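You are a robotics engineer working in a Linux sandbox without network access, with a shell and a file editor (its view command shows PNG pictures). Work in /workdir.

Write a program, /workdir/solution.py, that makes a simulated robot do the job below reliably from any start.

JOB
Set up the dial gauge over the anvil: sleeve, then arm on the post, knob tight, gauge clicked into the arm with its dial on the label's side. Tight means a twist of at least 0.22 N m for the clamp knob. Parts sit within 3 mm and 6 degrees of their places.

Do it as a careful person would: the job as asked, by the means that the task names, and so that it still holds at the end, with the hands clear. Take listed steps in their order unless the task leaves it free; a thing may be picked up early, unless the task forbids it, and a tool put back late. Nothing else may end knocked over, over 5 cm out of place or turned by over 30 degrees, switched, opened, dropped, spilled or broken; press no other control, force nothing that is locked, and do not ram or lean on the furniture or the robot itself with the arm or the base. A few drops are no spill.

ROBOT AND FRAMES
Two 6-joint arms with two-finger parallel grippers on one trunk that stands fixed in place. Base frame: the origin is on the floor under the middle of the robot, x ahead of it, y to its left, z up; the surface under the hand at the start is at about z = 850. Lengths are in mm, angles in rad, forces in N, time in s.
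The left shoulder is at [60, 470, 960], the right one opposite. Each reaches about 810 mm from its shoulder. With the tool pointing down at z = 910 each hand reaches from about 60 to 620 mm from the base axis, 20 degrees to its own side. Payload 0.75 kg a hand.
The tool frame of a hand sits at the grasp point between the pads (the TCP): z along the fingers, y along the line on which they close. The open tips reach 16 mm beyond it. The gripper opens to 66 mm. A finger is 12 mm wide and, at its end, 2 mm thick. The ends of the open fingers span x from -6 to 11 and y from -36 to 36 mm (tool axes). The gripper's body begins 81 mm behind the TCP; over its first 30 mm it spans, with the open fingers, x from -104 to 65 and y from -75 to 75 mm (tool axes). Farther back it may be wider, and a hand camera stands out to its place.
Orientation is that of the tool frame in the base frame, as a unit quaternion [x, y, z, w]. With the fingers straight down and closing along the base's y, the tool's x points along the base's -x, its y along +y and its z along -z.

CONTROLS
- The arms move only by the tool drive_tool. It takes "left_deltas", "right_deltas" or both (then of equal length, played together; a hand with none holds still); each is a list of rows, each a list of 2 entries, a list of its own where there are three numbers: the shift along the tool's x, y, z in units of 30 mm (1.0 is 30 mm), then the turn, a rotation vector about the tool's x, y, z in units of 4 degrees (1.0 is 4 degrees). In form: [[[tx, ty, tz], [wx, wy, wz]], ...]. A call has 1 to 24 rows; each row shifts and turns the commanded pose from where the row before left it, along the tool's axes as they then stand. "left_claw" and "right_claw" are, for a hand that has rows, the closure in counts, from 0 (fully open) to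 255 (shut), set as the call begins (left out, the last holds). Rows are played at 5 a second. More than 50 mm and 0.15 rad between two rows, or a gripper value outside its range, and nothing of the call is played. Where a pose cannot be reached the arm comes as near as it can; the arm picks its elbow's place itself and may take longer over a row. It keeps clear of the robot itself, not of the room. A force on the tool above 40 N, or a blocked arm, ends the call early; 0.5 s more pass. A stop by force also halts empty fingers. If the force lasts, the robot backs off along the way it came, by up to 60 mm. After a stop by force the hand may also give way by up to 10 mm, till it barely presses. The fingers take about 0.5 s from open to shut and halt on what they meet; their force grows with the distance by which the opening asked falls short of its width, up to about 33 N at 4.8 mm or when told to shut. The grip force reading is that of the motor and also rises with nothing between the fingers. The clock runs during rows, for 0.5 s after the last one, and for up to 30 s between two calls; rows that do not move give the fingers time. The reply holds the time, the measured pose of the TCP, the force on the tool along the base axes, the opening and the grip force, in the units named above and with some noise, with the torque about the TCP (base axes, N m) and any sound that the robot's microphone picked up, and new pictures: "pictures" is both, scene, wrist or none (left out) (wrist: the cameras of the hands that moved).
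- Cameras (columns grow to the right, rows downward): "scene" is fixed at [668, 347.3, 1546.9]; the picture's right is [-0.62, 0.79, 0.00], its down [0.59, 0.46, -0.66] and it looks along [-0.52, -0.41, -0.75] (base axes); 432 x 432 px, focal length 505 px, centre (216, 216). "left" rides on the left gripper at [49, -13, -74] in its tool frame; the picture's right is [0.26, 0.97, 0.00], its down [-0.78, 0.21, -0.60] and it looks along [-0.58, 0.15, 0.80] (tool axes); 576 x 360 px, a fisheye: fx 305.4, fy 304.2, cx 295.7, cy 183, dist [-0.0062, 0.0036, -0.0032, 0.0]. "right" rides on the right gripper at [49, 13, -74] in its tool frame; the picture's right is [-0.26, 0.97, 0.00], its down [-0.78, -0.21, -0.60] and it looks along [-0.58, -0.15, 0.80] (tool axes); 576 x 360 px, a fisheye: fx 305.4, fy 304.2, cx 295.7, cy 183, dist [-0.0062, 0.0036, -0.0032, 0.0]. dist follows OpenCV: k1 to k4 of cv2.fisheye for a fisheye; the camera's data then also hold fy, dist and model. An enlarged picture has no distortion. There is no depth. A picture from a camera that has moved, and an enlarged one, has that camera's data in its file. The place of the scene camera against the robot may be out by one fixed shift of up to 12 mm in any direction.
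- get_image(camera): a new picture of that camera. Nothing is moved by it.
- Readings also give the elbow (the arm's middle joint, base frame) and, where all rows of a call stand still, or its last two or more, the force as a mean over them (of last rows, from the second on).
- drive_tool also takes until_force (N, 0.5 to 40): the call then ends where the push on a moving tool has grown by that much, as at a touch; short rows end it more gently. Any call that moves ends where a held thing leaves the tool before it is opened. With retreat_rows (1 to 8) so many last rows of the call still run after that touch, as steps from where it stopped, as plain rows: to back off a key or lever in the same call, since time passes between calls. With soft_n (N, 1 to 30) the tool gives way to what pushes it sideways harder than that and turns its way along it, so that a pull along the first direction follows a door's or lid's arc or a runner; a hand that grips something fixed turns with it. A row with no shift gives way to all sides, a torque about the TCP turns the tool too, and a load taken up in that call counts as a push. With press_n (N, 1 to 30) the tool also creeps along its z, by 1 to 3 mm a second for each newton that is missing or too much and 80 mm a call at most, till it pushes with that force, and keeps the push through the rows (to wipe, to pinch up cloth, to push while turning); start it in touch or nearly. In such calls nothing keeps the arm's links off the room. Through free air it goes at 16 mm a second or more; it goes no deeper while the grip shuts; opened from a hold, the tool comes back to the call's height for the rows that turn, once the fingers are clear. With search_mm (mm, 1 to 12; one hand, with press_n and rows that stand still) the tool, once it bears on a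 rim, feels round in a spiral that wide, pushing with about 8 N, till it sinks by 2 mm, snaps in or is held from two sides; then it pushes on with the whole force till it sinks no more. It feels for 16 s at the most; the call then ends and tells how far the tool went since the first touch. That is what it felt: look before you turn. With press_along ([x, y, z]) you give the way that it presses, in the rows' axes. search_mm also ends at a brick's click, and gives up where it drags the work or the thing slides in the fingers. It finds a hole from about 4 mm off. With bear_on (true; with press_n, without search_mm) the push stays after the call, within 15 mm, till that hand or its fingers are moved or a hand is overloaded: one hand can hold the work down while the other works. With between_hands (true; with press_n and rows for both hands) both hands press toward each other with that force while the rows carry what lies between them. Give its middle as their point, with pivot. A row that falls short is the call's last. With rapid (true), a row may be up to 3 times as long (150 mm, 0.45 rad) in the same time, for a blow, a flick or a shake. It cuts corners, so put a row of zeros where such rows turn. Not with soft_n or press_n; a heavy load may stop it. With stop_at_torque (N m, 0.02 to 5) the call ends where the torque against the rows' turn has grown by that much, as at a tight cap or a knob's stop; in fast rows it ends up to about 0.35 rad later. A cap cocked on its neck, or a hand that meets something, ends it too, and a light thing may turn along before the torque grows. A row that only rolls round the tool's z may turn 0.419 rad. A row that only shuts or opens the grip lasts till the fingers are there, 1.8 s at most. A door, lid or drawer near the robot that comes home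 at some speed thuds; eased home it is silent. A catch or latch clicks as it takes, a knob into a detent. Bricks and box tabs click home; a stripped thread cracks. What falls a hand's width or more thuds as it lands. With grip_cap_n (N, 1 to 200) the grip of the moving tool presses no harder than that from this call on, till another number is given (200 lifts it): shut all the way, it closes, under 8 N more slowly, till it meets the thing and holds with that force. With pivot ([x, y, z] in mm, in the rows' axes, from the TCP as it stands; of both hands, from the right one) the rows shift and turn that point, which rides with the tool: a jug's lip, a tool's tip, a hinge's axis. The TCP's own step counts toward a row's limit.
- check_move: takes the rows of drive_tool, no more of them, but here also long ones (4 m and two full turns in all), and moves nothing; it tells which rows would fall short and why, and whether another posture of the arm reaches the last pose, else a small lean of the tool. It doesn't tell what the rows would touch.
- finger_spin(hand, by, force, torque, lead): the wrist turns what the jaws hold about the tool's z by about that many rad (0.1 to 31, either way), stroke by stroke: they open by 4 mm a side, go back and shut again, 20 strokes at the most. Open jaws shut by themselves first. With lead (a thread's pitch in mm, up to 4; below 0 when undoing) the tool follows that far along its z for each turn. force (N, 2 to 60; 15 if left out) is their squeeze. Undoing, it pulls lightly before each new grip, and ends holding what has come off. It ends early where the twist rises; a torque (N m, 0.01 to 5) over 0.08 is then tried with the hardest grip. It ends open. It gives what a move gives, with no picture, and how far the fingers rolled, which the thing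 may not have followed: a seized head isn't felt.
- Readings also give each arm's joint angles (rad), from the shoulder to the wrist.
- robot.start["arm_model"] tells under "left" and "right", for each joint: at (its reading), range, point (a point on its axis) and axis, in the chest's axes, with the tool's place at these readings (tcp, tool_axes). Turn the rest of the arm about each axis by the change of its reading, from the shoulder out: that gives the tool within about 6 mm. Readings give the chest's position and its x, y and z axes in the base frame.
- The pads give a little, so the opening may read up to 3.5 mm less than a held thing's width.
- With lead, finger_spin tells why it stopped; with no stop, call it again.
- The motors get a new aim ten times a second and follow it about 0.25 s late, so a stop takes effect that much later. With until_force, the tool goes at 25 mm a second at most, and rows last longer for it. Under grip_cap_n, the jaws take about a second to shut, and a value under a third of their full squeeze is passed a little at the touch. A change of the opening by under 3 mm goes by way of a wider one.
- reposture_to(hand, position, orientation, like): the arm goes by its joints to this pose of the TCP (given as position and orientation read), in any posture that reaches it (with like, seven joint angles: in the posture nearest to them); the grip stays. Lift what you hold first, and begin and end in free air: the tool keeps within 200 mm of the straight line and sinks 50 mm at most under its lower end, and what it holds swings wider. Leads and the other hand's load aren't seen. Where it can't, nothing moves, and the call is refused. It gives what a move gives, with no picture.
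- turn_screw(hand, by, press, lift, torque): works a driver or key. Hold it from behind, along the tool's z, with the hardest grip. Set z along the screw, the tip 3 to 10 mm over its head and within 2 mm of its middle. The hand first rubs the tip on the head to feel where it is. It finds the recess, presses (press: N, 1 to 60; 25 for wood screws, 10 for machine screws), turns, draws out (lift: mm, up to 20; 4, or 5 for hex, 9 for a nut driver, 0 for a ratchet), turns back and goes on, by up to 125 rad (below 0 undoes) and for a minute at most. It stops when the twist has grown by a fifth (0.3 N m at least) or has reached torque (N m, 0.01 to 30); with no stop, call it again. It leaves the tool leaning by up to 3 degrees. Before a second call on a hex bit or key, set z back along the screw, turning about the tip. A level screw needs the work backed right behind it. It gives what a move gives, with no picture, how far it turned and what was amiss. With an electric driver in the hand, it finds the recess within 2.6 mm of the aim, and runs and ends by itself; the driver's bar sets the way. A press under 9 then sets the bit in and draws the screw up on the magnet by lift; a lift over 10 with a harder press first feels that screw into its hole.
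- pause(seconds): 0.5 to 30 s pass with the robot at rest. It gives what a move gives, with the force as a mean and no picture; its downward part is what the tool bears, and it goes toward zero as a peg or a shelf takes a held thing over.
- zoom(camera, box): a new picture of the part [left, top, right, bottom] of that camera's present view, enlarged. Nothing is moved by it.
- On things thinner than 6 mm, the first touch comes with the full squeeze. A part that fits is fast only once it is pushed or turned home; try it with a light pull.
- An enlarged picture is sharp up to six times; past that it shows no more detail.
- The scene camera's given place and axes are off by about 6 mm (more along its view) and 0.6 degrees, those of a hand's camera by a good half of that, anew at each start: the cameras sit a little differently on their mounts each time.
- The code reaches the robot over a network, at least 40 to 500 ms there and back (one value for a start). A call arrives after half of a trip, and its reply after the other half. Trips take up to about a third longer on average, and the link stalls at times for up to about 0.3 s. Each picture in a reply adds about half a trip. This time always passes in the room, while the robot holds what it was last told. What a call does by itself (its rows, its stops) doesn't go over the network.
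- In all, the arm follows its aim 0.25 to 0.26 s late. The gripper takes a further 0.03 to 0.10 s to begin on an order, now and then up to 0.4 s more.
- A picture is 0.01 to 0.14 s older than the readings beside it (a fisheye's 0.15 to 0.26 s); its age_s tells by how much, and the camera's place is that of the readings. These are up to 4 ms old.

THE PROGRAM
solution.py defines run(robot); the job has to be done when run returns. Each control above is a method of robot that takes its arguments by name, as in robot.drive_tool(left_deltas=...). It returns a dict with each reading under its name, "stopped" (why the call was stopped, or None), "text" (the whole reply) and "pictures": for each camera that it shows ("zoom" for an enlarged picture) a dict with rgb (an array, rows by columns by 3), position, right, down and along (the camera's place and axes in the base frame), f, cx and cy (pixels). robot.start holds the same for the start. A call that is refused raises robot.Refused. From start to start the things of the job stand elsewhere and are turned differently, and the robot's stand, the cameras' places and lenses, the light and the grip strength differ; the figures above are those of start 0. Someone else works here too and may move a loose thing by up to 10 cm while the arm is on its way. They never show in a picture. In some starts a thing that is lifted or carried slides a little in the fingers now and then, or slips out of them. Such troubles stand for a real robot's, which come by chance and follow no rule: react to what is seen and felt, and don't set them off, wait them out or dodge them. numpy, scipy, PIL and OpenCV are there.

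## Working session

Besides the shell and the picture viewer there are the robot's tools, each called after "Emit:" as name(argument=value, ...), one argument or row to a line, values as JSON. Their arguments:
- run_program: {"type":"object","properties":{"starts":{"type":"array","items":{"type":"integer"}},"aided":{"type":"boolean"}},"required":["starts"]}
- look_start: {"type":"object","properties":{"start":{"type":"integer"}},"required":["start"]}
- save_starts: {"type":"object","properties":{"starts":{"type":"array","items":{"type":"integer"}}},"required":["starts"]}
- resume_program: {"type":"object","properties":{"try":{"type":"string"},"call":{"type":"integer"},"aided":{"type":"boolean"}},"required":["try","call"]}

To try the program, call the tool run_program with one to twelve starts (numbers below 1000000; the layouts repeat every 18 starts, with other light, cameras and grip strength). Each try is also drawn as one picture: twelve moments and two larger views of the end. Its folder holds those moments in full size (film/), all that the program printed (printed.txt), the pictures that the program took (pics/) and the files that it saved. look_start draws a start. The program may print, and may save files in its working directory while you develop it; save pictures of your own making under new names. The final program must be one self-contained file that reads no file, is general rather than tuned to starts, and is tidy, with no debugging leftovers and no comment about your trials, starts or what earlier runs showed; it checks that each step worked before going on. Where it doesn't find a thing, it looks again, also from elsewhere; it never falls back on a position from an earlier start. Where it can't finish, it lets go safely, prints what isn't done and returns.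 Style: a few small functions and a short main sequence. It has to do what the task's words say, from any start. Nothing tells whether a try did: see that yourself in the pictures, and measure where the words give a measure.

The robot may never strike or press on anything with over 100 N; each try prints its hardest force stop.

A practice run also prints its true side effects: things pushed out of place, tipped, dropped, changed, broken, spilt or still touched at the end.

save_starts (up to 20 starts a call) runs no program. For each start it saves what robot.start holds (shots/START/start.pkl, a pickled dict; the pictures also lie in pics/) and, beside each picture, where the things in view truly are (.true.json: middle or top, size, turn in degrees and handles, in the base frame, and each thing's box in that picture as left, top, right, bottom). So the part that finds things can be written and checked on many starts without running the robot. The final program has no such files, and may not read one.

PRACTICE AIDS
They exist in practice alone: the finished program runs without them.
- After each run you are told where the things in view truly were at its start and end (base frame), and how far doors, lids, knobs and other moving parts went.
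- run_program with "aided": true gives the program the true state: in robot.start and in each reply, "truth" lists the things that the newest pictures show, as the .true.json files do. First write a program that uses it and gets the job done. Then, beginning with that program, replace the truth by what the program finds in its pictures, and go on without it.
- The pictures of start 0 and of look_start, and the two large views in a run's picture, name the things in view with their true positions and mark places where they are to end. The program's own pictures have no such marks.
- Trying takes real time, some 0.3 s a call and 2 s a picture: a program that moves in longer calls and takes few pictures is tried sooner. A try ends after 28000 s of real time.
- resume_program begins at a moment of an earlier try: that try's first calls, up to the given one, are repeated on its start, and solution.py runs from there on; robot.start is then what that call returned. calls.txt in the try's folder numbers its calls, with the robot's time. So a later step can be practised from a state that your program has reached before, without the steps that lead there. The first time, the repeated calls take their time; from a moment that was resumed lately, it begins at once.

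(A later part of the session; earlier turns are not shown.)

```bash
cd /workdir; cat src/a_head.py src/b_kin.py src/e_hand.py
```

```text
"""Set up the dial gauge over the anvil: sleeve, arm, clamp knob, gauge.

The things are found by fitting models of them to the edges in the hand cameras' pictures. Lengths are in mm,
angles in rad, and poses are 4 x 4 frames.
"""
from collections import namedtuple
from copy import copy
from functools import lru_cache
from itertools import islice, product

import cv2
import numpy as np
from scipy.spatial import ConvexHull, cKDTree
from scipy.spatial.transform import Rotation


class Trouble(Exception):
    """A step did not work."""


class Impasse(Trouble):
    """A step did not work, and another try would go the same way."""


# ---------------------------------------------------------------- frames

X, Y, Z = np.eye(3)


def unit(v):
    return v / np.maximum(np.linalg.norm(v, axis=-1, keepdims=True), 1e-12)


def frame(rot=np.eye(3), at=(0, 0, 0)):
    t = np.eye(4)
    t[:3, :3], t[:3, 3] = rot, at
    return t


def shift(x=0.0, y=0.0, z=0.0):
    return frame(at=(x, y, z))


def turn(axis, angle):
    c, s = np.cos(angle), np.sin(angle)
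    x, y, z = axis
    return frame(c * np.eye(3) + s * np.array([[0, -z, y], [z, 0, -x], [-y, x, 0]])
                 + (1 - c) * np.outer(axis, axis))


def inv(t):
    return frame(t[:3, :3].T, -t[:3, :3].T @ t[:3, 3])


def apply(t, points):
    return np.asarray(points, float) @ t[:3, :3].T + t[:3, 3]


def motion(step):
    """The frame of a shift and a rotation vector (six numbers)."""
    return frame(Rotation.from_rotvec(step[3:]).as_matrix(), step[:3])


def step_of(t):
    return np.r_[t[:3, 3], Rotation.from_matrix(t[:3, :3]).as_rotvec()]


def rigid(t):
    """A frame, freed of the rounding errors that chains of products build up."""
    return motion(step_of(t))


def apart(a, b, lever):
    """How far two poses are apart, with their turn counted at a lever."""
    return np.linalg.norm(step_of(inv(a) @ b) * (1, 1, 1, lever, lever, lever))


def wrap(angle):
    return (angle + np.pi) % (2 * np.pi) - np.pi


def yaw_of(t):
    return np.arctan2(t[1, 0], t[0, 0])


# ---------------------------------------------------------------- arm kinematics

SHOULDER = {"left": np.array([60.0, 470, 960]), "right": np.array([60.0, -470, 960])}
ELBOW_OFFSET, UPPER_ARM, FOREARM, WRIST = 59.55, 300.0, 300.0, 199.75
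JOINT_LOW = np.array([-3.0, -1.7, 0.40, -2.9, -1.75, -2.95])
JOINT_HIGH = np.array([3.0, 1.18, 2.9, 2.9, 2.13, 2.95])


def forward(side, q):
    return (frame(at=SHOULDER[side]) @ turn(Z, q[0]) @ turn(Y, q[1]) @ shift(ELBOW_OFFSET, 0, UPPER_ARM)
            @ turn(Y, q[2]) @ shift(z=FOREARM) @ turn(Z, q[3]) @ turn(Y, q[4]) @ turn(Z, q[5]) @ shift(z=WRIST))


def inverse(side, pose):
    """Joint angles for a tool pose (elbow up, wrist bent down); a pose out of reach gets a straight elbow."""
    w = pose[:3, 3] - WRIST * pose[:3, 2] - SHOULDER[side]
    upper, lean = np.hypot(ELBOW_OFFSET, UPPER_ARM), np.arctan2(ELBOW_OFFSET, UPPER_ARM)
    bend = np.arccos(np.clip((w @ w - upper ** 2 - FOREARM ** 2) / (2 * upper * FOREARM), -1, 1))
    waist = np.arctan2(w[1], w[0])
    lift = (np.arctan2(np.hypot(w[0], w[1]), w[2]) - lean
            - np.arctan2(FOREARM * np.sin(bend), upper + FOREARM * np.cos(bend)))
    r = (turn(Z, waist) @ turn(Y, lift + lean + bend))[:3, :3].T @ pose[:3, :3]
    return np.array([waist, lift, bend + lean, np.arctan2(r[1, 2], r[0, 2]),
                     np.arccos(np.clip(r[2, 2], -1, 1)), np.arctan2(r[2, 1], -r[2, 0])])


def joint_margin(q):
    return min((q - JOINT_LOW).min(), (JOINT_HIGH - q).min(), q[4] - 0.25)


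# ---------------------------------------------------------------- the hands

PICTURE = [108, 0, 468, 360]


def finger_lumps(width, sections):
    """Both fingers between two cross-sections, each given as z, its span in x and its span outward from the pad."""
    corners = np.array([(x, width / 2 + y, z) for z, xs, ys in sections for x in xs for y in ys])
    return [Lump(corners * (1, side, 1), "dark") for side in (1, -1)]


@lru_cache(None)
def gripper(width):
    """The finger tips, the finger roots, the body and the camera, in the tool's frame."""
    tips = finger_lumps(width, [(16, (-1.3, 9.07), (0, 0.01)), (-38, (-19.75, 18.85), (4.85, 27.2))])
    roots = finger_lumps(width, [(-32, (-18, 17), (5, 24)), (-50, (-24, 31), (6, 33)), (-81, (-24, 31), (2, 42))])
    boxes = [((-104, 65), (-75, 75), (-140, -81)), ((30, 72), (-36, 36), (-100, -66))]
    return tips + roots + [Lump(list(product(*box)), "dark") for box in boxes]


def row_of(step):
    return [(step[:3] / 30).tolist(), (step[3:] / np.radians(4)).tolist()]


class Hand:
    """One arm. Its poses are true ones: the readings are corrected by what its camera has seen of the stand."""

    def __init__(self, robot, side):
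        self.robot, self.side, self.sign = robot, side, 1 if side == "left" else -1
        self.take(robot.start)
        self.given_mount = self.mount = inv(self.read) @ View(robot.start["pictures"][side]).pose
        self.offset, self.twist, self.calibrated = np.zeros(3), np.eye(3), 0.0
        self.held = self.grip = self.grasp = self.white = None
        self.clicked = False
        self.restart()

    def take(self, reply):
        self.read = frame(Rotation.from_quat(reply[self.side + "_orientation"]).as_matrix(), reply[self.side + "_position"])
        self.width, self.reply = reply[self.side + "_width"], reply

    def restart(self):
        """Go on from where the hand stands."""
        self.command, self.aim = self.read, inverse(self.side, self.read)
        self.anchor, self.sense, self.bias = self.aim, np.zeros(6), np.zeros(6)

    @property
    def pose(self):
        return frame(self.twist @ self.read[:3, :3], self.read[:3, 3] + self.offset)

    def learn(self, pose, read):
        """Take this as the true pose of the tool at a reading."""
        self.offset, self.twist = pose[:3, 3] - read[:3, 3], rigid(pose @ inv(read))[:3, :3]
        if self.held:
            self.held.pose = self.pose @ self.grip

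    def joints(self, pose):
        return inverse(self.side, frame(self.twist.T @ pose[:3, :3], pose[:3, 3] - self.offset))

    def pose_at(self, joints):
        read = forward(self.side, joints)
        return frame(self.twist @ read[:3, :3], read[:3, 3] + self.offset)

    def row(self, joints):
        """The next row on the way to some joint angles. It leads each joint by the play that friction gives it."""
        going = joints - self.anchor
        moves = (going * self.sense > 0) | (np.abs(going) > 0.002)
        self.sense, self.anchor = np.where(moves, np.sign(going), self.sense), np.where(moves, joints, self.anchor)
        play = np.radians([0.27, 0.58 + 0.5 * joints[1], 0.45, 0.15, 0.17, 0.25])
        step = step_of(inv(self.command) @ forward(self.side, joints + self.bias + play * self.sense))
        step /= max(1, np.linalg.norm(step[:3]) / 48, np.linalg.norm(step[3:]) / 0.145)
        self.command, self.aim = self.command @ motion(step), joints
        return row_of(step)

    def drive(self, rows, opening=None, **options):
        options[self.side + "_deltas"] = rows
        if opening is not None:
            options[self.side + "_claw"] = int(round(255 * (1 - min(opening, OPEN) / OPEN)))
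        try:
            self.take(self.robot.drive_tool(**options))
        except self.robot.Refused as refusal:
            raise Trouble(f"a move of the {self.side} hand was refused: {refusal}") from None
        heard = self.reply.get("heard") or ""
        self.clicked = "snap" in heard or self.clicked and "pop" not in heard
        if self.reply["stopped"]:
            self.restart()
        if self.held:
            self.held.pose = self.pose @ self.grip
            if self.width < self.grasp.width - 7:
                raise Trouble(f"the {self.held.name} slipped out of the {self.side} hand")
        return self.reply["stopped"]

    def follow(self, path, opening=None):
        for first in range(0, len(path), 24):
            stopped = self.drive([self.row(q) for q in path[first:first + 24]], opening)
            if stopped:
                raise Trouble(f"the {self.side} hand was stopped: {stopped}")

    def trim(self, gain=0.8):
        """Make up for what the joints are short of their aim."""
        self.bias = self.bias + gain * (self.aim - inverse(self.side, self.read))

    def line(self, goal, stride=12.0, opening=None):
        start = self.pose_at(self.aim)
        way = step_of(inv(start) @ goal)
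        count = int(max(np.linalg.norm(way[:3]) / stride, np.linalg.norm(way[3:]) / 0.07)) + 1
        self.follow([self.joints(start @ motion(way * (k + 1) / count)) for k in range(count)], opening)

    def settle(self, goal, within=0.8, tries=5):
        """Come to a nearby pose with each joint's play taken up the way it will turn on going down; the result is the miss."""
        if apart(self.pose_at(self.aim), goal, 150) > 6:
            self.line(goal)
        joints = self.joints(goal)
        back = np.radians([0.45, 0.6, 0.6, 0.5, 0.5, 0.5]) * np.where(self.joints(shift(z=-10) @ goal) > joints, 1, -1)
        for _ in range(tries):
            self.follow([joints - k * back for k in (1, 1, 0.6, 0.3, 0, 0)])
            off = np.linalg.norm((self.pose - goal)[:3, 3] * (1, 1, 0.3))
            if off < within:
                break
            self.trim(0.7)
        return off

    def glide(self, goal):
        """Go slowly up or down to a pose, and make up once for where the joints stick."""
        way = np.sign(goal[2, 3] - self.pose[2, 3])
        self.line(goal, 7 + way)
        if way * (goal - self.pose)[2, 3] > 1.5:
            self.trim()
            self.follow([self.aim] * 2)

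    def lifted(self, joints, level):
        """The joint angles, with the shoulder turned back till the hand and its load are above a level."""
        points = np.vstack([lump.corners for lump in gripper(OPEN)] + ([apply(self.grip, self.held.cloud)] if self.held else []))
        for back in np.arange(0, 0.9, 0.005):
            raised = joints - (0, back, 0, 0, 0, 0)
            if apply(self.pose_at(raised), points)[:, 2].min() > level:
                break
        return raised

    def travel(self, goal, level, opening=None):
        """Up to a level, across by the joints, and down to the goal."""
        start, end = self.aim, self.joints(goal)
        if joint_margin(end) < 0:
            raise Trouble(f"the {self.side} hand cannot reach its goal")
        over = [self.lifted(start + (end - start) * k, level) for k in np.linspace(0, 1, 12)]
        self.follow(self.paced([start] + over) + [over[-1]], opening)
        self.trim()
        self.follow(self.paced([over[-1], end]) + [end])
        self.trim()

    def paced(self, corners):
        """Joint angles along a path, a gentle row apart."""
        steps = np.array([step_of(inv(forward(self.side, a)) @ forward(self.side, b)) for a, b in zip(corners, corners[1:])])
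        along = np.r_[0, np.cumsum(np.maximum(np.linalg.norm(steps[:, :3], axis=1) / 22, np.linalg.norm(steps[:, 3:], axis=1) / 0.11))]
        marks = np.linspace(0, along[-1], int(along[-1]) + 2)[1:]
        return list(np.array([np.interp(marks, along, q) for q in np.transpose(corners)]).T)

    def jaws(self, opening, rows=4):
        self.follow([self.aim] * rows, opening)

    def press(self, force, way=10, nudge=np.eye(4), **options):
        """Go straight down, at least so far if nothing is met, and bear with a force. A nudge is a small motion in the room."""
        rows = [row_of(np.zeros(6))] * min(24, int(way / 3) + 5)
        rows[3] = row_of(step_of(inv(self.pose) @ nudge @ self.pose))
        self.drive(rows, press_n=force, press_along=(-self.pose[2, :3]).tolist(), **options)
        self.restart()

    def ease(self):
        """Take the push of a press off what the hand bears on: a stop by touch sets the command back to the hand's pose."""
        if not self.reply["stopped"]:
            self.drive([row_of(np.r_[-self.pose[2, :3], 0, 0, 0])] * 6, until_force=0.8)
            self.restart()

    def torque(self):
        """The torque that the wrist reads against a clockwise turn about the upright."""
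        return self.reply[self.side + "_wrist_torque"][2]

    def picture(self):
        view = View(self.robot.zoom(camera=self.side, box=PICTURE)["pictures"]["zoom"])
        self.read = view.pose @ inv(self.given_mount)
        view.pose = self.pose @ self.mount
        return view

    def fingers(self):
        """The fingers as the camera has them."""
        return Shape(*gripper(round(self.width))[:4]), inv(self.mount)

    def calibrate(self, view):
        """Find how the camera sits on its mount from a view of the open fingers."""
        lumps, given = gripper(OPEN), inv(self.given_mount)
        for guess in (shift(z=z) @ given for z in (0, -5, 5, -10, 10)):
            prior, roots = doubt(self.pose, 3, 3, 0.3, 0.3), [(Shape(*lumps[2:4]), guess)]
            found, score = locate(view, Shape(*lumps[:2]), guess, prior, roots, 0.1)
            if score > self.calibrated:
                self.mount, self.calibrated = inv(found), score
        view.pose = self.pose @ self.mount
```

```bash
cd /workdir; export OMP_NUM_THREADS=1 OPENBLAS_NUM_THREADS=1; timeout 250 python3 dev/turns.py 032 031 2>&1 | cut -c1-220
```

```text
031_start36 start 200 z 964.0->956.0 total 2218 idle 0.12 last 3:0.14 4:0.10 3:0.15 2:0.16 3:0.17 -2:0.02 5:0.30 1:0.48 1:0.60
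031_start38 start 257 z 964.0->956.0 total 2199 idle 0.12 last 5:0.11 6:0.14 6:0.12 6:0.29 3:0.35 3:0.38 2:0.45 3:0.43 3:0.53
031_start39 start 247 z 964.0->956.0 total 2219 idle 0.10 last 3:0.43 3:0.14 3:0.12 3:0.13 3:0.11 3:0.12 0:-0.14 6:0.24 2:0.58
031_start43 start 341 z 964.0->956.0 total 2223 idle 0.10 last 3:0.08 3:0.10 3:0.11 0:0.06 6:0.07 5:0.29 3:0.25 0:0.48 0:0.66
031_start44 start 167 z 964.0->956.0 total 2202 idle 0.12 last 6:0.11 6:0.14 6:0.14 5:0.27 6:0.37 3:0.41 3:0.45 3:0.52 2:0.60
031_start45 -
031_start46 start 60 z 964.0->956.0 total 2207 idle 0.12 last 2:0.37 2:0.41 2:0.52 3:0.12 3:0.09 4:0.13 0:0.03 6:0.14 6:0.56
031_start47 start 359 z 964.0->956.0 total 2201 idle 0.13 last 6:0.12 6:0.12 6:0.22 5:0.12 7:0.14 6:0.13 5:0.41 3:0.49 3:0.55
031_start49 -
031_start50 -
031_start52 start 205 z 964.0->956.0 total 2174 idle 0.11 last 6:0.11 6:0.17 6:0.25 4:0.32 3:0.35 3:0.35 3:0.43 3:0.39 0:0.74
031_start53 start 66 z 964.0->956.0 total 2217 idle 0.12 last 3:0.38 3:0.13 3:0.18 3:0.16 4:0.13 2:0.15 3:0.20 0:-0.11 4:0.54
/032_start4 start 154 z 964.0->956.0 total 2185 idle 0.12 last 7:0.12 5:0.15 6:0.15 6:0.28 3:0.31 3:0.37 2:0.40 3:0.41 3:0.52
032_start43 start 295 z 964.0->956.0 total 2160 idle 0.10 last 6:0.10 6:0.10 6:0.30 3:0.29 3:0.34 3:0.40 3:0.42 3:0.40 1:0.57
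032_start45 start 30 z 964.0->956.0 total 2176 idle 0.12 last 6:0.16 7:0.12 5:0.13 6:0.27 6:0.37 3:0.40 3:0.41 3:0.43 2:0.64
032_start47 start 104 z 964.0->956.0 total 2162 idle 0.13 last 6:0.14 6:0.11 6:0.25 5:0.33 3:0.37 3:0.42 3:0.42 3:0.42 1:0.58
032_start49 start 181 z 964.0->956.0 total 2197 idle 0.12 last 7:0.14 1:0.09 6:0.24 6:0.26 6:0.25 6:0.12 6:0.16 6:0.25 6:0.66
032_start50 start 64 z 964.0->956.0 total 2186 idle 0.09 last 6:0.10 5:0.16 7:0.23 0:-0.03 5:0.35 3:0.37 3:0.45 2:0.49 3:0.53
032_start54 start 200 z 964.0->956.0 total 2217 idle 0.12 last 3:0.10 3:0.13 3:0.13 3:0.16 3:0.25 0:0.08 1:0.51 0:0.50 0:0.61
032_start55 start 41 z 964.0->956.0 total 2194 idle 0.10 last 6:0.06 6:0.13 6:0.18 6:0.18 6:0.13 6:0.09 6:0.13 5:0.49 3:0.61
032_start59 -
032_start60 start 98 z 964.0->956.0 total 2204 idle 0.11 last 6:0.10 6:0.10 6:0.16 6:0.19 6:0.20 6:0.08 6:0.11 6:0.13 5:0.52
032_start66 start 323 z 964.0->956.0 total 2175 idle 0.13 last 0:-0.09 6:0.14 6:0.12 6:0.16 6:0.14 6:0.15 6:0.14 6:0.14 5:0.65
032_start69 start 1 z 964.0->956.0 total 2200 idle 0.12 last 6:0.16 6:0.11 6:0.17 6:0.18 6:0.17 6:0.11 6:0.16 6:0.25 4:0.56
```

```bash
cd /workdir; cat src/h_steps.py
```

```text
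# ---------------------------------------------------------------- handling

SQUARE = np.radians(1.2)


def park(cell, hand):
    home = frame(at=(230, 380 * hand.sign, 1080)) @ turn(Y, np.pi)
    if np.linalg.norm(hand.pose[:3, 3] - home[:3, 3]) > 40:
        hand.travel(home, cell.level())


def go(cell, hand, goal, opening=None):
    """Take a hand to a pose, with the other one out of its way."""
    for other in cell.hands:
        if other is not hand:
            park(cell, other)
    hand.travel(goal, cell.level(), opening)


def miss(pose, goal):
    """How far a pose is to the side of a goal and above it, and by what angle it is turned from it."""
    return np.linalg.norm((pose - goal)[:2, 3]), (pose - goal)[2, 3], np.linalg.norm(step_of(inv(goal) @ pose)[3:])


def face(cell, hand, base, *accuracy):
    """Look, and correct the hand's pose by a thing that has to be in view."""
    view = cell.look(hand)
    if not (cell.bearings(hand, view, base, *accuracy) or cell.bearings(hand, view, base, *FAR)):
        base.lose()
        raise Trouble(f"the {base.name} is not where it was")
    return view


def check_spindle(cell, hand, view):
    """See from close by that the spindle of a lying gauge points the way it seemed to."""
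    gauge = cell.gauge
    turned = with_spindle(view, gauge.pose, cell.hiders(hand, view, gauge))
    if turned is not None and apart(turned, gauge.pose, 1) > 0.3:
        gauge.put(turned)
        raise Trouble("the gauge is turned another way")


def size_up(cell, move):
    """Look at the thing that is to be picked, and at what is near it. The result is the tool's pose for the grasp."""
    hand, thing = move.hand, move.thing
    view = cell.look(hand)
    cell.bearings(hand, view, cell.stand)
    if not (cell.track(hand, view, thing) and cell.bearings(hand, view, thing)):
        thing.lose()
        raise Trouble(f"the {thing.name} is not where it was")
    for other in cell.others(thing):
        if other is not cell.stand and np.linalg.norm((other.pose - thing.pose)[:2, 3]) < 130:
            cell.track(hand, view, other)
    if thing is cell.gauge and abs(thing.pose[2, 0]) > 0.8:
        check_spindle(cell, hand, view)
    tool = thing.pose @ inv(move.grip)
    if grasp_merit(hand, tool, move.grasp, cell.obstacles(thing)) == -np.inf:
        raise Trouble(f"there is no room for that grasp of the {thing.name}")
    return tool


def come_down(cell, hand, thing, tool):
    """Come down to a pose, with a last look at a thing on the way, and shut the fingers."""
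    hand.settle(shift(z=26) @ tool, 1.5, 3)
    face(cell, hand, thing, (3, 2, 1, 2))
    hand.settle(shift(z=26) @ tool, 1.2, 3)
    hand.glide(tool)
    hand.jaws(0)


def pick(cell, move):
    """Take a thing up. Till it is seen in the hand, the grasp counts as one that has failed."""
    hand, thing = move.hand, move.thing
    go(cell, hand, shift(z=HOVER) @ thing.pose @ inv(move.grip), move.grasp.opening)
    tool = size_up(cell, move)
    thing.failed.append(tool)
    come_down(cell, hand, thing, tool)
    if not -5 < hand.width - move.grasp.width < 3:
        raise Trouble(f"the fingers missed the {thing.name}")
    hand.held, hand.grasp, hand.grip = thing, move.grasp, inv(hand.pose) @ thing.pose
    hand.glide(shift(z=HOVER) @ tool)
    if cell.find_held(hand, hand.picture()) < FAINT:
        set_down(hand, tool, 10, 0)
        thing.lose()
        raise Trouble(f"the {thing.name} did not come up with the hand")
    thing.failed.pop()


def release(hand, back=0.0):
    """Let go and rise, after drawing back along the fingers by so much."""
    hand.ease()
    hand.held, clear = None, hand.pose @ shift(z=-back)
    hand.jaws(hand.grasp.opening)
    if back:
        hand.line(clear, 4)
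    hand.glide(shift(z=HOVER) @ clear)


def set_down(hand, tool, gap, back):
    """Go down toward a pose, feel for the bench over the last gap, and let go."""
    hand.glide(shift(z=gap) @ tool)
    hand.press(3, gap + 4)
    release(hand, back)


def put_down(cell, hand, goal):
    """Set the held thing on the bench. One that is set down tipped, or unseen, has to be found anew."""
    thing = hand.held
    go(cell, hand, shift(z=HOVER) @ goal @ inv(hand.grip))
    view = hand.picture()
    seen = cell.find_held(hand, view) >= FAINT
    cell.bearings(hand, view, cell.stand)
    set_down(hand, goal @ inv(hand.grip), 6 if seen else 30, 0 if thing.put(goal) else 24)
    if not (thing.put(goal) and seen):
        thing.lose()


def line_up(cell, hand, base, goal):
    """Bring the held thing to a pose over another, by sight."""
    for _ in range(5):
        if hand.settle(goal @ inv(hand.grip)) > 4.5:
            raise Trouble(f"something is in the way of the {hand.held.name}")
        face(cell, hand, base, *NEAR)
        aside, _, angle = miss(hand.held.pose, goal)
        if aside < 0.9 and angle < 0.025:
            return
    if aside > 2.5 or angle > 0.06:
        raise Trouble(f"the {hand.held.name} cannot be lined up")


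def swing(cell, hand, view):
    """By what angle a view shows the arm turned within its play on the post. The gauge's seat goes with that."""
    stand, arm = cell.stand, cell.arm
    cell.mount(arm, None)
    arm.pose = stand.pose @ ARM_SEAT
    cell.bearings(hand, view, stand, (3, 3, 2, 3), 0)
    score, pose = cell.sight(hand, view, arm, doubt(arm.pose, 2, 2, 0.5, 4), 0.05)
    angle = yaw_of(inv(stand.pose @ ARM_SEAT) @ pose) if score > FITS else 0.0
    cell.mount(arm, ARM_SEAT @ turn(Z, angle))
    cell.gauge.seat = cell.mounted[arm] @ IN_ARM
    return angle


def centre_gauge(cell, hand):
    """If the gauge has turned the arm on going in, ease it back over the middle of the anvil, too gently to tip the stand."""
    for _ in range(4):
        angle = swing(cell, hand, face(cell, hand, cell.stand))
        if abs(angle) < SQUARE:
            return
        hand.press(8, nudge=frame(at=-2.5 * np.sign(angle) * cell.stand.pose[:3, 0]))


def insert(cell, hand, base, goal):
    """Lower the held thing into its place on another. Where it bears on a rim, the hand feels for the way in."""
    thing = hand.held
    over, clicks = shift(z=thing.mouth + 20) @ goal, thing is cell.gauge and base is cell.stand
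    go(cell, hand, vantage(cell, hand, base, over @ inv(hand.grip)))
    face(cell, hand, base)
    hand.settle(over @ inv(hand.grip), 2, 2)
    face(cell, hand, base, (3, 3, 1, 1))
    for _ in range(4):
        line_up(cell, hand, base, shift(z=thing.mouth + 5) @ goal)
        hand.clicked = False
        hand.press(4, thing.mouth + 5)
        for _ in range(2):
            if miss(thing.pose, goal)[1] > 2.8 and not hand.clicked:
                hand.press(8, search_mm=3)
        for force in (12, 18, 25):
            if clicks and not hand.clicked and miss(thing.pose, goal)[1] < 10:
                hand.press(force)
        face(cell, hand, base, *NEAR)
        if clicks and hand.clicked:
            centre_gauge(cell, hand)
        if hand.clicked if clicks else miss(thing.pose, goal)[1] < 2.8:
            return release(hand)
        hand.ease()
        hand.glide(over @ inv(hand.grip))
        face(cell, hand, base)
    raise Trouble(f"the {thing.name} does not go in")


def inspect(cell, hand, part):
    """See where a part stands now that it is free."""
    if part is cell.gauge:
        part.pose = cell.stand.pose @ part.seat
    go(cell, hand, vantage(cell, hand, part, hand.pose))
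    if not cell.track(hand, face(cell, hand, cell.stand), part, (2, 3, 3, 3)):
        part.lose()
        raise Trouble(f"the {part.name} is not seen on the stand")


def seated(cell, part):
    off = step_of(inv(cell.stand.pose @ part.seat) @ part.pose)
    upright, turned = part.pose[2, 2] > np.cos(0.12), len(part.twins) == 1 and abs(off[5]) > 0.1
    fast = part is not cell.gauge or any(hand.clicked for hand in cell.hands)
    return np.linalg.norm(off[:3]) < 4 and upright and fast and not turned


def deliver(cell, hand, base, place):
    if base is None:
        put_down(cell, hand, place)
    else:
        insert(cell, hand, base, base.pose @ place)


def set_aside(cell, hand):
    """Leave the held thing wherever the hand has most room for that."""
    obstacles = np.vstack([cell.obstacles(hand.held), cell.clutter()])

    def worth(station):
        tool = station[0] @ inv(hand.grip)
        handy = merit(hand, shift(z=3) @ tool, hand.grasp.opening, obstacles, HOVER) - (20 if station[1] else 0)
        return handy - (60 if hand.held.lie(station[0]).tipped else 0), joint_margin(hand.joints(tool)) > 0.05, -tool[2, 2]

    goal, base = max(stations(cell, hand.held, [lie.pose for lie in hand.held.lies]), key=worth, default=(None, None))
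    if goal is None:
        raise Impasse(f"there is no room to put down the {hand.held.name}")
    deliver(cell, hand, base, inv(base.pose) @ goal if base else goal)


def fit_part(cell, part):
    """Bring a part to its seat, in as many moves as that takes."""
    for _ in range(9):
        find(cell, part)
        if part.pose is None:
            raise Impasse(f"the {part.name} was not found")
        if seated(cell, part):
            return
        move = next_move(cell, part)
        leaners = [t for t in cell.neighbours(move.thing) if 0.09 < np.arccos(np.abs(t.pose[2, :3]).max().round(6))]
        pick(cell, move)
        deliver(cell, move.hand, move.base, move.place)
        for thing in leaners:
            thing.lose()
        if move.base is cell.stand:
            inspect(cell, move.hand, part)
        survey(cell)
    raise Impasse(f"the {part.name} does not get to its seat")
```

```bash
cd /workdir; ls runs/035_start50; grep -n -E "TIGHTEN|PULL_TIGHT|tq" runs/035_start50/out.txt | awk -F'tq' '{print substr($1,1,70), substr($2,1,14)}' | tail -75
```

```text
calls.txt
ck_check_clamp.pkl
ck_tighten.pkl
film
film.png
log.pkl
out.txt
ov
pics
printed.txt
solution.py
4:[372]    drive r 20  [398.6 -32.7 998.2] err [ -3.0   6.5 -11.4] F [  0.11 w 38.4  
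5:[373]    drive r 2  [398.9 -30.7 997.9] err [-3.3  7.8 -0.7] F [2.7   -0.02 w 38.4 
7:[375]    drive r 3  [403.4 -42.4 971.6] err [ 1.1 -3.9  2.0] F [8.8   -0.04 w 38.4 
8:[376]    drive r 6  [403.3 -42.7 968.8] err [ 1.0 -4.2 -0.8] F [0.4   -0.08 w 38.4 
9:[377]    drive r 6  [401.7 -40.4 969.7] err [-0.6 -1.9  0.1] F [0.6   -0.05 w 38.4 
10:[378]    drive r 6  [402.3 -39.1 967.4] err [-0.0 -0.6 -2.2] F [-4.  -0.10 w 38.4 
12:[380]    drive r 6  [403.3 -39.0 969.5] err [ 1.0 -0.6 -0.1] F [-1.  -0.06 w 38.4 
13:[381]    drive r 5  [403.2 -39.2 944.9] err [ 0.9 -0.8  1.3] F [0.8  -0.05 w 38.4 
14:[382]    drive r 4  [403.9 -39.0 944.6] err [ 1.6 -0.6  1.0] F [0.3  -0.08 w 21.7 
19:[384]    drive r 8 {'press_n': 14} [404.3 -38.6 942.6] err [ 2.0 -0  -0.21 w 21.8 
24:[386]    drive r 8 {'press_n': 14} [405.7 -36.3 938.7] err [ 0.2  1  -0.24 w 22.2 
29:[388]    drive r 8 {'press_n': 14} [407.0 -34.8 936.6] err [ 0.3  0  -0.42 w 22.4 
34:[390]    drive r 8 {'press_n': 14} [407.7 -34.2 936.4] err [ 0.3  0  -0.53 w 22.6 
39:[392]    drive r 8 {'press_n': 14} [409.3 -33.8 936.4] err [1.1 0.1  -0.52 w 22.6 
44:[394]    drive r 8 {'press_n': 14} [411.5 -32.8 936.3] err [0.9 0.5  -0.37 w 22.8 
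49:[396]    drive r 6 {'until_force': 0.8} [412.6 -32.5 936.6] err [0.  -0.23 w 22.6 
50:[397]    drive r 4  [413.4 -33.2 936.3] err [ 0.8 -0.7 -0.3] F [ 1.  0.00 w 37.6  
51:[398]    drive r 7  [412.2 -34.6 988.6] err [-1.2 -1.4 -2.7] F [ 0.  0.07 w 37.6  
52:[399]    drive r 2  [414.1 -33.9 996.3] err [ 0.7 -0.7  5.0] F [-1.  0.08 w 37.6  
53:[399] TIGHTEN 
57:[400]    drive r 21  [ 229.4 -381.4 1081.5] err [-0.6 -1.4  1.5] F   -0.10 w 37.6 
58:[401]    drive r 2  [ 229.4 -382.8 1080.9] err [-0.6 -2.8  0.9] F [  -0.04 w 37.6 
59:[402]    drive l 22  [ 369.1    5.0 1007.5] err [ 0.9 -5.6 -9.4] F   -0.11 w 49.0 
60:[403]    drive l 2  [ 367.7    6.1 1003.7] err [ -0.5  -4.5 -13.2]   -0.03 w 49.0 
62:[405]    drive l 3  [ 399.5   14.3 1011.4] err [1.3 3.7 9.5] F [-9.  0.07 w 49.0  
63:[406]    drive l 3  [ 397.3   14.6 1013.7] err [-0.8  3.9 11.8] F [  0.08 w 49.0  
64:[407]    drive l 3  [ 397.7   15.5 1013.5] err [-0.4  4.6 11.6] F [  0.11 w 49.0  
65:[408]    drive l 3  [ 396.7   15.4 1013.7] err [-1.5  4.4 11.8] F [  0.10 w 49.0  
66:[409]    drive l 3  [ 397.0   15.7 1013.4] err [-1.2  4.6 11.5] F [  0.07 w 49.0  
67:[410]    drive l 3  [ 397.5   15.6 1013.2] err [-0.8  4.4 11.3] F [  0.07 w 49.0  
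68:[411]    drive l 15  [ 399.2   15.4 1011.3] err [1.0 4.8 9.4] F [-7  -0.10 w 49.0 
70:[413]    drive l 6  [397.8  14.1 981.4] err [-0.4  3.5 14.4] F [  8  -0.02 w 49.0 
71:[414]    drive l 2  [398.4  13.3 980.6] err [ 0.2  2.7 13.6] F [-4.  -0.04 w 49.0 
73:[416]    drive l 6  [400.2  11.8 967.2] err [2.1 1.3 0.3] F [ 10.3   -0.06 w 49.0 
74:[417]    drive l 6  [399.0  10.6 966.9] err [ 0.9  0.1 -0.0] F [  9  0.02 w 49.0  
75:[418]    drive l 4  [398.9  11.2 966.8] err [ 0.8  0.7 -0.1] F [  8  -0.05 w 32.4 
76:[419]    drive l 1  [399.6  11.2 966.6] err [1.5 0.6 5.7] F [  8.3   0.50 w 32.5  
77:[419] PULL_TIGHT left 
78:[420]    drive l 1  [400.0  11.1 966.6] err [1.9 0.5 8.7] F [  5.4   0.54 w 32.5  
79:[421]    drive l 1  [400.3  11.2 966.5] err [2.2 0.5 8.6] F [  8.1   0.44 w 32.5  
80:[422]    drive l 1  [399.8  11.2 966.4] err [1.7 0.5 8.5] F [-0.2 -  0.41 w 32.5  
81:[423]    drive l 1  [400.2  11.1 966.3] err [2.1 0.4 8.4] F [  6.6   0.47 w 32.5  
82:[424]    drive l 1  [399.9  11.1 966.2] err [1.8 0.4 8.3] F [-2.1    0.38 w 32.4  
83:[425]    drive l 1  [400.2  10.9 966.1] err [2.1 0.1 8.2] F [  8.1   0.33 w 32.5  
84:[426]    drive l 1  [400.2  10.9 966.0] err [2.1 0.1 8.1] F [ 0.7 -  0.36 w 32.4  
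85:[427]    drive l 1  [400.0  10.8 966.0] err [ 1.9 -0.0  8.1] F [  7  0.46 w 32.4  
86:[428]    drive l 1  [399.9  10.8 965.9] err [ 1.8 -0.0  8.0] F [ 5.  0.50 w 32.2  
87:[429]    drive l 1  [399.9  10.8 965.9] err [ 1.8 -0.1  8.0] F [  6  0.41 w 32.2  
88:[430]    drive l 1  [399.9  10.7 965.9] err [ 1.8 -0.2  8.0] F [ 2.  0.45 w 32.2  
89:[431]    drive l 1  [399.9  10.7 965.8] err [ 1.8 -0.2  7.9] F [ 4.  0.46 w 32.2  
90:[432]    drive l 4  [399.2  11.7 963.8] err [1.1 0.8 5.9] F [ 5.1 -  0.03 w 49.3  
91:[433]    drive l 4  [398.6  11.6 965.4] err [ 0.5  1.1 -1.5] F [-7.  -0.09 w 49.3 
93:[435]    drive l 6  [397.2  12.5 966.6] err [-0.5  1.1 -0.3] F [ 2.  -0.09 w 49.3 
94:[436]    drive l 6  [398.8  10.9 968.3] err [ 1.1 -0.5  1.4] F [  9  -0.10 w 49.3 
95:[437]    drive l 6  [397.9  11.5 966.2] err [ 0.2  0.1 -0.7] F [ 4.  -0.11 w 49.3 
96:[438]    drive l 4  [398.3  11.4 966.7] err [ 0.6  0.0 -0.2] F [ 10  -0.11 w 32.4 
97:[439]    drive l 1  [398.8  11.2 966.8] err [ 1.2 -0.2  5.9] F [  6  0.51 w 32.4  
98:[439] PULL_TIGHT left 
99:[440]    drive l 1  [399.1  11.2 966.7] err [ 1.5 -0.3  8.8] F [  7  0.45 w 32.4  
100:[441]    drive l 1  [399.1  11.1 966.6] err [ 1.5 -0.4  8.7] F [ 5  0.10 w 32.2  
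101:[442]    drive l 1  [399.1  11.1 966.7] err [ 1.5 -0.4  8.8] F [    0.11 w 32.2  
102:[443]    drive l 1  [399.1  11.1 966.6] err [ 1.5 -0.4  8.7] F [    0.10 w 32.2  
103:[444]    drive l 1  [399.1  11.1 966.7] err [ 1.5 -0.4  8.8] F [    0.13 w 32.2  
104:[445]    drive l 1  [399.0  11.1 966.6] err [ 1.4 -0.5  8.7] F [    0.14 w 32.2  
105:[446]    drive l 1  [399.0  11.1 966.6] err [ 1.4 -0.5  8.7] F [    0.13 w 32.2  
106:[447]    drive l 1  [398.9  11.2 966.6] err [ 1.3 -0.4  8.7] F [-3  0.15 w 32.2  
107:[448]    drive l 1  [399.1  11.1 966.6] err [ 1.5 -0.5  8.7] F [    0.27 w 32.2  
108:[449]    drive l 1  [399.0  11.3 966.6] err [ 1.4 -0.4  8.7] F [ 0  0.49 w 32.2  
109:[450]    drive l 1  [399.2  11.2 966.5] err [ 1.6 -0.5  8.6] F [ 4  0.53 w 32.4  
110:[451]    drive l 1  [399.0  11.3 966.4] err [ 1.4 -0.4  8.5] F [ 4  0.61 w 32.4  
111:[452]    drive l 4  [398.7  12.2 961.6] err [1.1 0.5 3.7] F [  6.3  0.11 w 49.3  
112:[453]    drive l 9  [ 398.9   10.7 1020.0] err [ 1.3 -0.9 -1.9] F   -0.10 w 49.3 
113:[454]    drive l 2  [ 399.0    9.1 1009.6] err [  1.4  -2.5 -12.3]  -0.04 w 49.3 
116:[455]    drive l 4  [ 336.3    8.4 1031.1] err [-2.7 -0.7  1.5] F   -0.07 w 66.0 
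117:[456]    drive l 2  [ 335.4   10.6 1039.1] err [-3.6  1.5  9.5] F   -0.03 w 66.0 
```

```bash
cd /workdir; cat src/d_things.py src/f_look.py
```

```text
# ---------------------------------------------------------------- the things of the job

BENCH = 850.0
POST, ANVIL = 38.0, -34.0
FACING = turn(Y, -np.pi / 2)

# Stand: origin under its middle, label toward -x. Arm: origin under its square hole, bar along x.
# Gauge: origin in the middle of its body, stem down, dial toward -x.
STAND = Shape(Solid(rectangle(-42, 42, -62, 62), 0, 38.2, "dark", glossy=True),
              Solid(circle(16, 0, ANVIL), 43.9, 44.8, "steel"),
              Solid(rectangle(-8.5, 8.5, POST - 8.5, POST + 8.5), 38.2, 90.8, "steel"),
              Solid(circle(4, 0, POST), 90.8, 103.3, "steel"),
              Solid(circle(3, 0, POST), 104.9, 105, "steel"),
              Solid(rectangle(12.5, 29, -45.3, 45.3), 42, 42.2, "white", FACING, glossy=True))
REST = Shape(Solid(rectangle(-32, 32, -32, 32), 0, 52, "wood"), Solid(circle(4.65), 52, 52.1, "hole"))
SLEEVE = Shape(Solid(circle(17), 0, 35, "yellow", hole=circle(12.35), chamfer=1.2))
ARM = Shape(Solid(rectangle(-15.8, 30.3, -16, 16), 0, 17.6, "blue", hole=rectangle(-9.3, 9.3, -9.3, 9.3), chamfer=1.4),
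            Solid(rectangle(30.3, 83, -10.9, 10.9), 0, 17.6, "blue", hole=circle(4.2, POST - ANVIL)),
            Solid(circle(8.5, POST - ANVIL), 17.6, 17.7, "yellow", hole=circle(5.6, POST - ANVIL)))
KNOB = Shape(Solid(-circle(17, lobes=7, depth=2.3), 14.1, 25.6, "dark"), Solid(circle(11), 0, 14.1, "dark"))
CASE = Shape(Solid(circle(27.1), -8.6, 7, "steel", FACING), Solid(circle(28), 7, 11, "dark", FACING),
             Solid(circle(25.3), 11, 11.2, "white", FACING))
SPINDLE = Shape(Solid(circle(7), -32.2, -26, "steel"), Solid(circle(4), -54.4, -32.2, "steel"),
                Solid(circle(1.55), -77.3, -54.4, "steel"), Solid(circle(4.1), 26, 33.9, "steel"),
                Solid(rectangle(2, 22, -0.3, 0.3), 11.2, 11.3, "dark", FACING @ turn(Z, np.radians(19))))
GAUGE = Shape(*CASE.solids, *SPINDLE.solids)

# Where the parts sit on the stand, and the gauge in the arm and in its rest. The arm droops till it is clamped.
SLEEVE_SEAT = shift(0, POST, 40)
ARM_SEAT = shift(0, POST, 75) @ turn(Z, -np.pi / 2)
DROOP = shift(17) @ turn(Y, 0.05) @ shift(-17)
KNOB_SEAT, THREAD, TURNS = shift(0, POST, 93), 8.0, 6.0
IN_ARM = shift(POST - ANVIL, 0, 50) @ turn(Z, np.pi / 2)
IN_REST = shift(z=84.3)

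OPEN = 66.0
LEANS = (0, 10, -10, 18, -18, 26, -26, 34, -34)

# A way to be held: the tool's pose, the width held, the opening to come with, its worth, and whether it serves to fit the part.
Grasp = namedtuple("Grasp", "tool width opening worth fits")
# A way to lie on the bench: the pose, the heights of the outline seen from above, and the turn after which it repeats.
# For a part that has fallen over, also the tipped poses in which to let go of it, so that it settles toward its feet.
Lie = namedtuple("Lie", "pose heights period tipped", defaults=[()])


class Thing:
    """A thing of the job: its shape, its ways to lie and to be held, the turns that leave it alike, and where it is.

    A part also has a seat on the stand, and a mouth: the height over that seat at which it begins to go in.
    Guises are the shapes that it may show when it has rolled.
    """

    def __init__(self, name, shape, lies, grasps=(), seat=None, mouth=0.0, twins=(np.eye(4),), guises=()):
        self.name, self.lies, self.grasps, self.seat, self.mouth, self.twins = name, lies, grasps, seat, mouth, twins
        self.reshape(shape)
        self.pose = self.hint = None
        self.guises, self.upset, self.failed = guises, False, []

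    def reshape(self, shape):
        filled = np.vstack([s.points.mean(0) + k * (s.points - s.points.mean(0)) for s in shape.solids for k in (1, 0.5)])
        self.shape, self.cloud = shape, filled[np.unique(np.floor(filled / 4), axis=0, return_index=True)[1]]

    def lie(self, pose):
        return max(self.lies, key=lambda lie: lie.pose[2, :3] @ pose[2, :3])

    def put(self, pose):
        """Take this pose, set flat on the bench if it is nearly so. True if it is."""
        lie = self.lie(pose)
        foot = pose @ inv(lie.pose)
        flat = foot[2, 2] > np.cos(0.09) and abs(foot[2, 3] - BENCH) < 9
        self.pose = shift(*foot[:2, 3], BENCH) @ turn(Z, yaw_of(foot)) @ lie.pose if flat else pose
        return flat

    def lose(self):
        """Forget where the thing is and how it lies."""
        if self.pose is not None:
            self.pose, self.hint, self.upset = None, self.pose[:2, 3], True


def leaning(place, lean, depth, flip=0, along=3.0):
    """A tool pose that comes down the z of a place and closes along its y, leaning by so many degrees."""
    return place @ turn(Y, np.radians(180 - lean)) @ turn(Z, np.radians(flip)) @ shift(-along, 0, depth)


def from_above(place, width, depth, flips=(0,), worth=0, fits=True):
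    return [Grasp(leaning(place, lean, depth, flip), width, width + spare, worth - abs(lean) / 4 + spare - 16, fits)
            for lean in LEANS for flip in flips for spare in (16, 8)]


def from_aside(place, width, depth, leans):
    """Grasps for a part that has fallen over."""
    return [Grasp(leaning(place, -lean, depth, flip), width, width + spare, spare - 24, False)
            for lean in leans for flip in (0, 180) for spare in (16, 8)]


def tilted(shape, *degrees, axis=-Y):
    """The poses of a shape on the bench, tilted by some angles."""
    turns = [turn(axis, np.radians(angle)) for angle in degrees]
    return [shift(z=-apply(tilt, shape.points)[:, 2].min()) @ tilt for tilt in turns]


def spins(count):
    return [turn(Z, k * 2 * np.pi / count) for k in range(count)]


def make_sleeve():
    lies = [Lie(np.eye(4), (35,), 10), Lie(*tilted(SLEEVE, 90), (17, 26), 180, tilted(SLEEVE, 12, 168))]
    grasps = from_above(shift(z=22), 34, -5) + from_aside(shift(z=17.5), 34, -6, (48, 54, 70, 90, 110, 126, 132))
    return Thing("sleeve", SLEEVE, lies, grasps, SLEEVE_SEAT, 51, spins(24))


def make_arm():
    lies = [Lie(np.eye(4), (18,), 360), Lie(*tilted(ARM, 180), (18,), 360, tilted(ARM, 65))]
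    grasps = from_above(shift(-2, 0, 11), 32, -8, (0, 180)) + from_aside(shift(66, 0, 7), 22, -9, (144, 150, 165, 180, 200))
    for x in (42, 58):
        grasps += from_above(shift(x, 0, 11), 22, -9, (0, 180), -8, False)
    for side in (1, -1):
        lies.append(Lie(*tilted(ARM, 90, axis=side * X), (30,), 360, tilted(ARM, 42, axis=side * X)))
        grasps += from_above(shift(20, 8 * side, 8.8) @ turn(X, -side * np.pi / 2), 17.6, -8, (0, 180), -8, False)
    return Thing("arm", ARM, lies, grasps, ARM_SEAT, 16)


def make_knob():
    lies = [Lie(np.eye(4), (24,), 50), Lie(*tilted(KNOB, 180), (8,), 50, tilted(KNOB, 100))]
    lies += [Lie(pose, (16, 24), 360, tilted(KNOB, 8)) for pose in tilted(KNOB, 68, 90)]
    grasps = (from_above(shift(z=20), 33, -6) + from_aside(shift(z=20), 33, -7, (44, 50, 70, 90, 110))
              + from_aside(shift(z=5), 22, -10, (142, 148, 165, 180)))
    guises = [Shape(*(solid.moved(spin) for solid in KNOB.solids)) for spin in spins(42)[:6]]
    return Thing("knob", KNOB, lies, grasps, KNOB_SEAT @ shift(z=THREAD), 5, spins(24), guises)


def make_gauge():
    lies = [Lie(shift(z=10) @ inv(FACING), (21,), 10), Lie(shift(z=11) @ FACING, (20,), 10)]
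    grasps = [Grasp(leaning(turn(X, np.radians(roll)) @ FACING, lean, depth, flip), 56, OPEN, depth / 3 - abs(roll) / 10, True)
              for roll in range(-44, 45, 11) for lean in range(-40, 221, 10) for depth in (-10.5, -2) for flip in (0, 180)]
    return Thing("gauge", GAUGE, lies, grasps, ARM_SEAT @ IN_ARM, 48)


# ---------------------------------------------------------------- looking

FAINT, FITS, FOUND, PLAIN = 0.33, 0.4, 0.52, 0.64
# How far a hand may be from where it is thought to be: a spread as doubt takes it, and the angle over which to search.
NEAR, FAR = ((1.5, 1.5, 0.3, 0.3), None), ((8, 8, 4, 4), 0.2)
CELL = 1.6
GRID = np.stack(np.meshgrid(np.arange(160, 640, CELL), np.arange(-400, 440, CELL), [BENCH], indexing="ij"), -1)[:, :, 0]


def best_of(sights):
    return max(sights, key=lambda sight: sight[0])


def covered(view, things):
    """The pixels of a view that some things cover, with a little to spare."""
    mask = np.zeros(view.rgb.shape[:2], np.uint8)
    for shape, pose in things:
        for solid in shape.solids:
            points = apply(pose, solid.points)
            if (points[:, 2] > 5).sum() > 2:
                cv2.fillConvexPoly(mask, cv2.convexHull(view.project(points[points[:, 2] > 5]).astype(np.int32)), 1)
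    return cv2.dilate(mask, np.ones((9, 9))) > 0


def onto_grid(view, image, hidden, height=0):
    """An image of a view, laid out on the bench's grid for what lies at the given height; nan where it isn't seen."""
    pixels = view.project(apply(inv(view.pose), GRID + height * Z)).astype(np.float32)
    image = cv2.GaussianBlur(image, (0, 0), 1.2)
    image[hidden] = np.nan
    return cv2.remap(image, pixels, None, cv2.INTER_LINEAR, borderValue=(np.nan,) * 4)


class Cell:
    """The two hands and what is known of the bench."""

    def __init__(self, robot):
        self.hands = [Hand(robot, side) for side in ("left", "right")]
        self.stand = Thing("stand", STAND, [Lie(np.eye(4), (39, 0), 360)])
        self.rest = Thing("rest", REST, [Lie(np.eye(4), (52,), 90)])
        self.sleeve, self.arm, self.knob, self.gauge = make_sleeve(), make_arm(), make_knob(), make_gauge()
        self.things = [self.stand, self.rest, self.sleeve, self.arm, self.knob, self.gauge]
        self.mounted, self.turns_left, self.looks_left = {}, TURNS, 56
        self.palest = self.latest = np.full(GRID.shape[:2], np.nan, np.float32)

    def mount(self, part, place):
        """Count a part as a piece of the stand, or with no place as a thing of its own. Only the arm is a guide to the eye."""
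        self.mounted.pop(part, None)
        if place is not None:
            self.mounted[part], part.pose = place, None
        added = [s.moved(at, t is self.arm) for t, at in self.mounted.items() for s in t.shape.solids]
        self.stand.reshape(Shape(*STAND.solids, *added))

    def free_hands(self):
        return [hand for hand in self.hands if not hand.held]

    def others(self, thing):
        return [t for t in self.things if t is not thing and t.pose is not None]

    def neighbours(self, thing):
        own = cKDTree(apply(thing.pose, thing.cloud))
        return [t for t in self.others(thing) if own.query(apply(t.pose, t.cloud))[0].min() < 30]

    def obstacles(self, thing):
        return np.vstack([apply(t.pose, t.cloud) for t in self.others(thing)] + [[(400, 0, BENCH)]])

    def level(self):
        """A height at which a hand passes over all that stands on the bench."""
        standing = [t for t in self.others(None) if all(hand.held is not t for hand in self.hands)]
        return max([apply(t.pose, t.cloud)[:, 2].max() for t in standing] + [BENCH + 120]) + 22

    def hiders(self, hand, view, thing):
        """What else a view may show, with its poses in the camera's frame."""
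        return [(t.shape, inv(view.pose) @ t.pose) for t in self.others(thing)] + [hand.fingers()]

    def chart(self, hand, view):
        """Note how pale the bench is where a view shows it: clutter, and what lies beyond its edge, is darker."""
        pale = onto_grid(view, view.rgb.min(2).astype(np.float32), covered(view, self.hiders(hand, view, None)))
        if hand.white is None:
            hand.white = np.nanpercentile(pale[np.linalg.norm(GRID - self.stand.pose[:3, 3], axis=2) < 150], 70)
        self.palest = np.fmax(self.palest, pale / hand.white)
        self.latest = np.where(np.isnan(pale), self.latest, pale / hand.white)

    def clutter(self):
        return GRID[::2, ::2][self.latest[::2, ::2] < 0.28] + 16 * Z

    def room(self):
        """For each place, how far the bare bench reaches round it. Small patches that a thing has hidden count as bare."""
        bare = (self.palest > 0.62).astype(np.uint8)
        enclosed = cv2.morphologyEx(bare, cv2.MORPH_CLOSE, cv2.getStructuringElement(cv2.MORPH_ELLIPSE, (45, 45)))
        return cv2.distanceTransform(np.where(np.isnan(self.palest), enclosed, bare), cv2.DIST_L2, 3) * CELL

    def sight(self, hand, view, thing, prior, angle):
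        """How well a view shows a thing that is about where it was thought to be, and at what pose."""
        view.pose = hand.pose @ hand.mount
        guess, hiders = inv(view.pose) @ thing.pose, self.hiders(hand, view, thing)
        if len(Edges(view, thing.shape, guess, hiders).points) < 50:
            return 0.0, thing.pose
        shapes = thing.guises if thing.guises and thing.lie(thing.pose).tipped else [thing.shape]
        fits = {s: locate(view, s, guess, prior, hiders, angle) if angle else fit(view, s, guess, prior, hiders) for s in shapes}
        thing.shape = max(fits, key=lambda shape: fits[shape][1])
        pose, score = fits[thing.shape]
        return score, view.pose @ pose

    def find_held(self, hand, view):
        """Bring the held thing's place in the hand up to date: it may have slid or swung. The result is how well it shows."""
        thing, sights = hand.held, []
        for swing in (0, 12, -12, 24, -24, 36, -36):
            thing.pose = hand.pose @ shift(3, 0, 8) @ turn(Y, np.radians(swing)) @ shift(-3, 0, -8) @ hand.grip
            sights.append(self.sight(hand, view, thing, doubt(thing.pose, 3, 3, 4, 3), 0.1))
            if sights[-1][0] > PLAIN:
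                break
        score, pose = best_of(sights) if best_of(sights)[0] > max(FOUND, sights[0][0] + 0.04) else sights[0]
        if score >= FAINT:
            hand.grip = inv(hand.pose) @ pose
        thing.pose = hand.pose @ hand.grip
        return score

    def look(self, hand):
        """A new picture, in which the thing that the hand holds has to show."""
        view = hand.picture()
        if hand.held and self.find_held(hand, view) < FAINT:
            raise Trouble(f"the {hand.held.name} is not seen in the {hand.side} hand")
        return view

    def bearings(self, hand, view, thing, spread=(5, 5, 2, 2), angle=0.1):
        """Correct the hand's pose by a thing whose pose is known. True if the view shows it."""
        score, found = self.sight(hand, view, thing, doubt(thing.pose, *spread, hand.pose[:3, 3]), angle)
        if score > FITS:
            hand.learn(thing.pose @ inv(found) @ hand.pose, hand.read)
            view.pose = hand.pose @ hand.mount
        return score > FITS

    def track(self, hand, view, thing, spread=(8, 3, 1.5, 5), angle=0.12):
        """Correct the pose of a thing. True if the view shows it."""
        score, found = self.sight(hand, view, thing, doubt(thing.pose, *spread), angle)
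        if score > FITS:
            thing.put(found)
        return score > FITS
```

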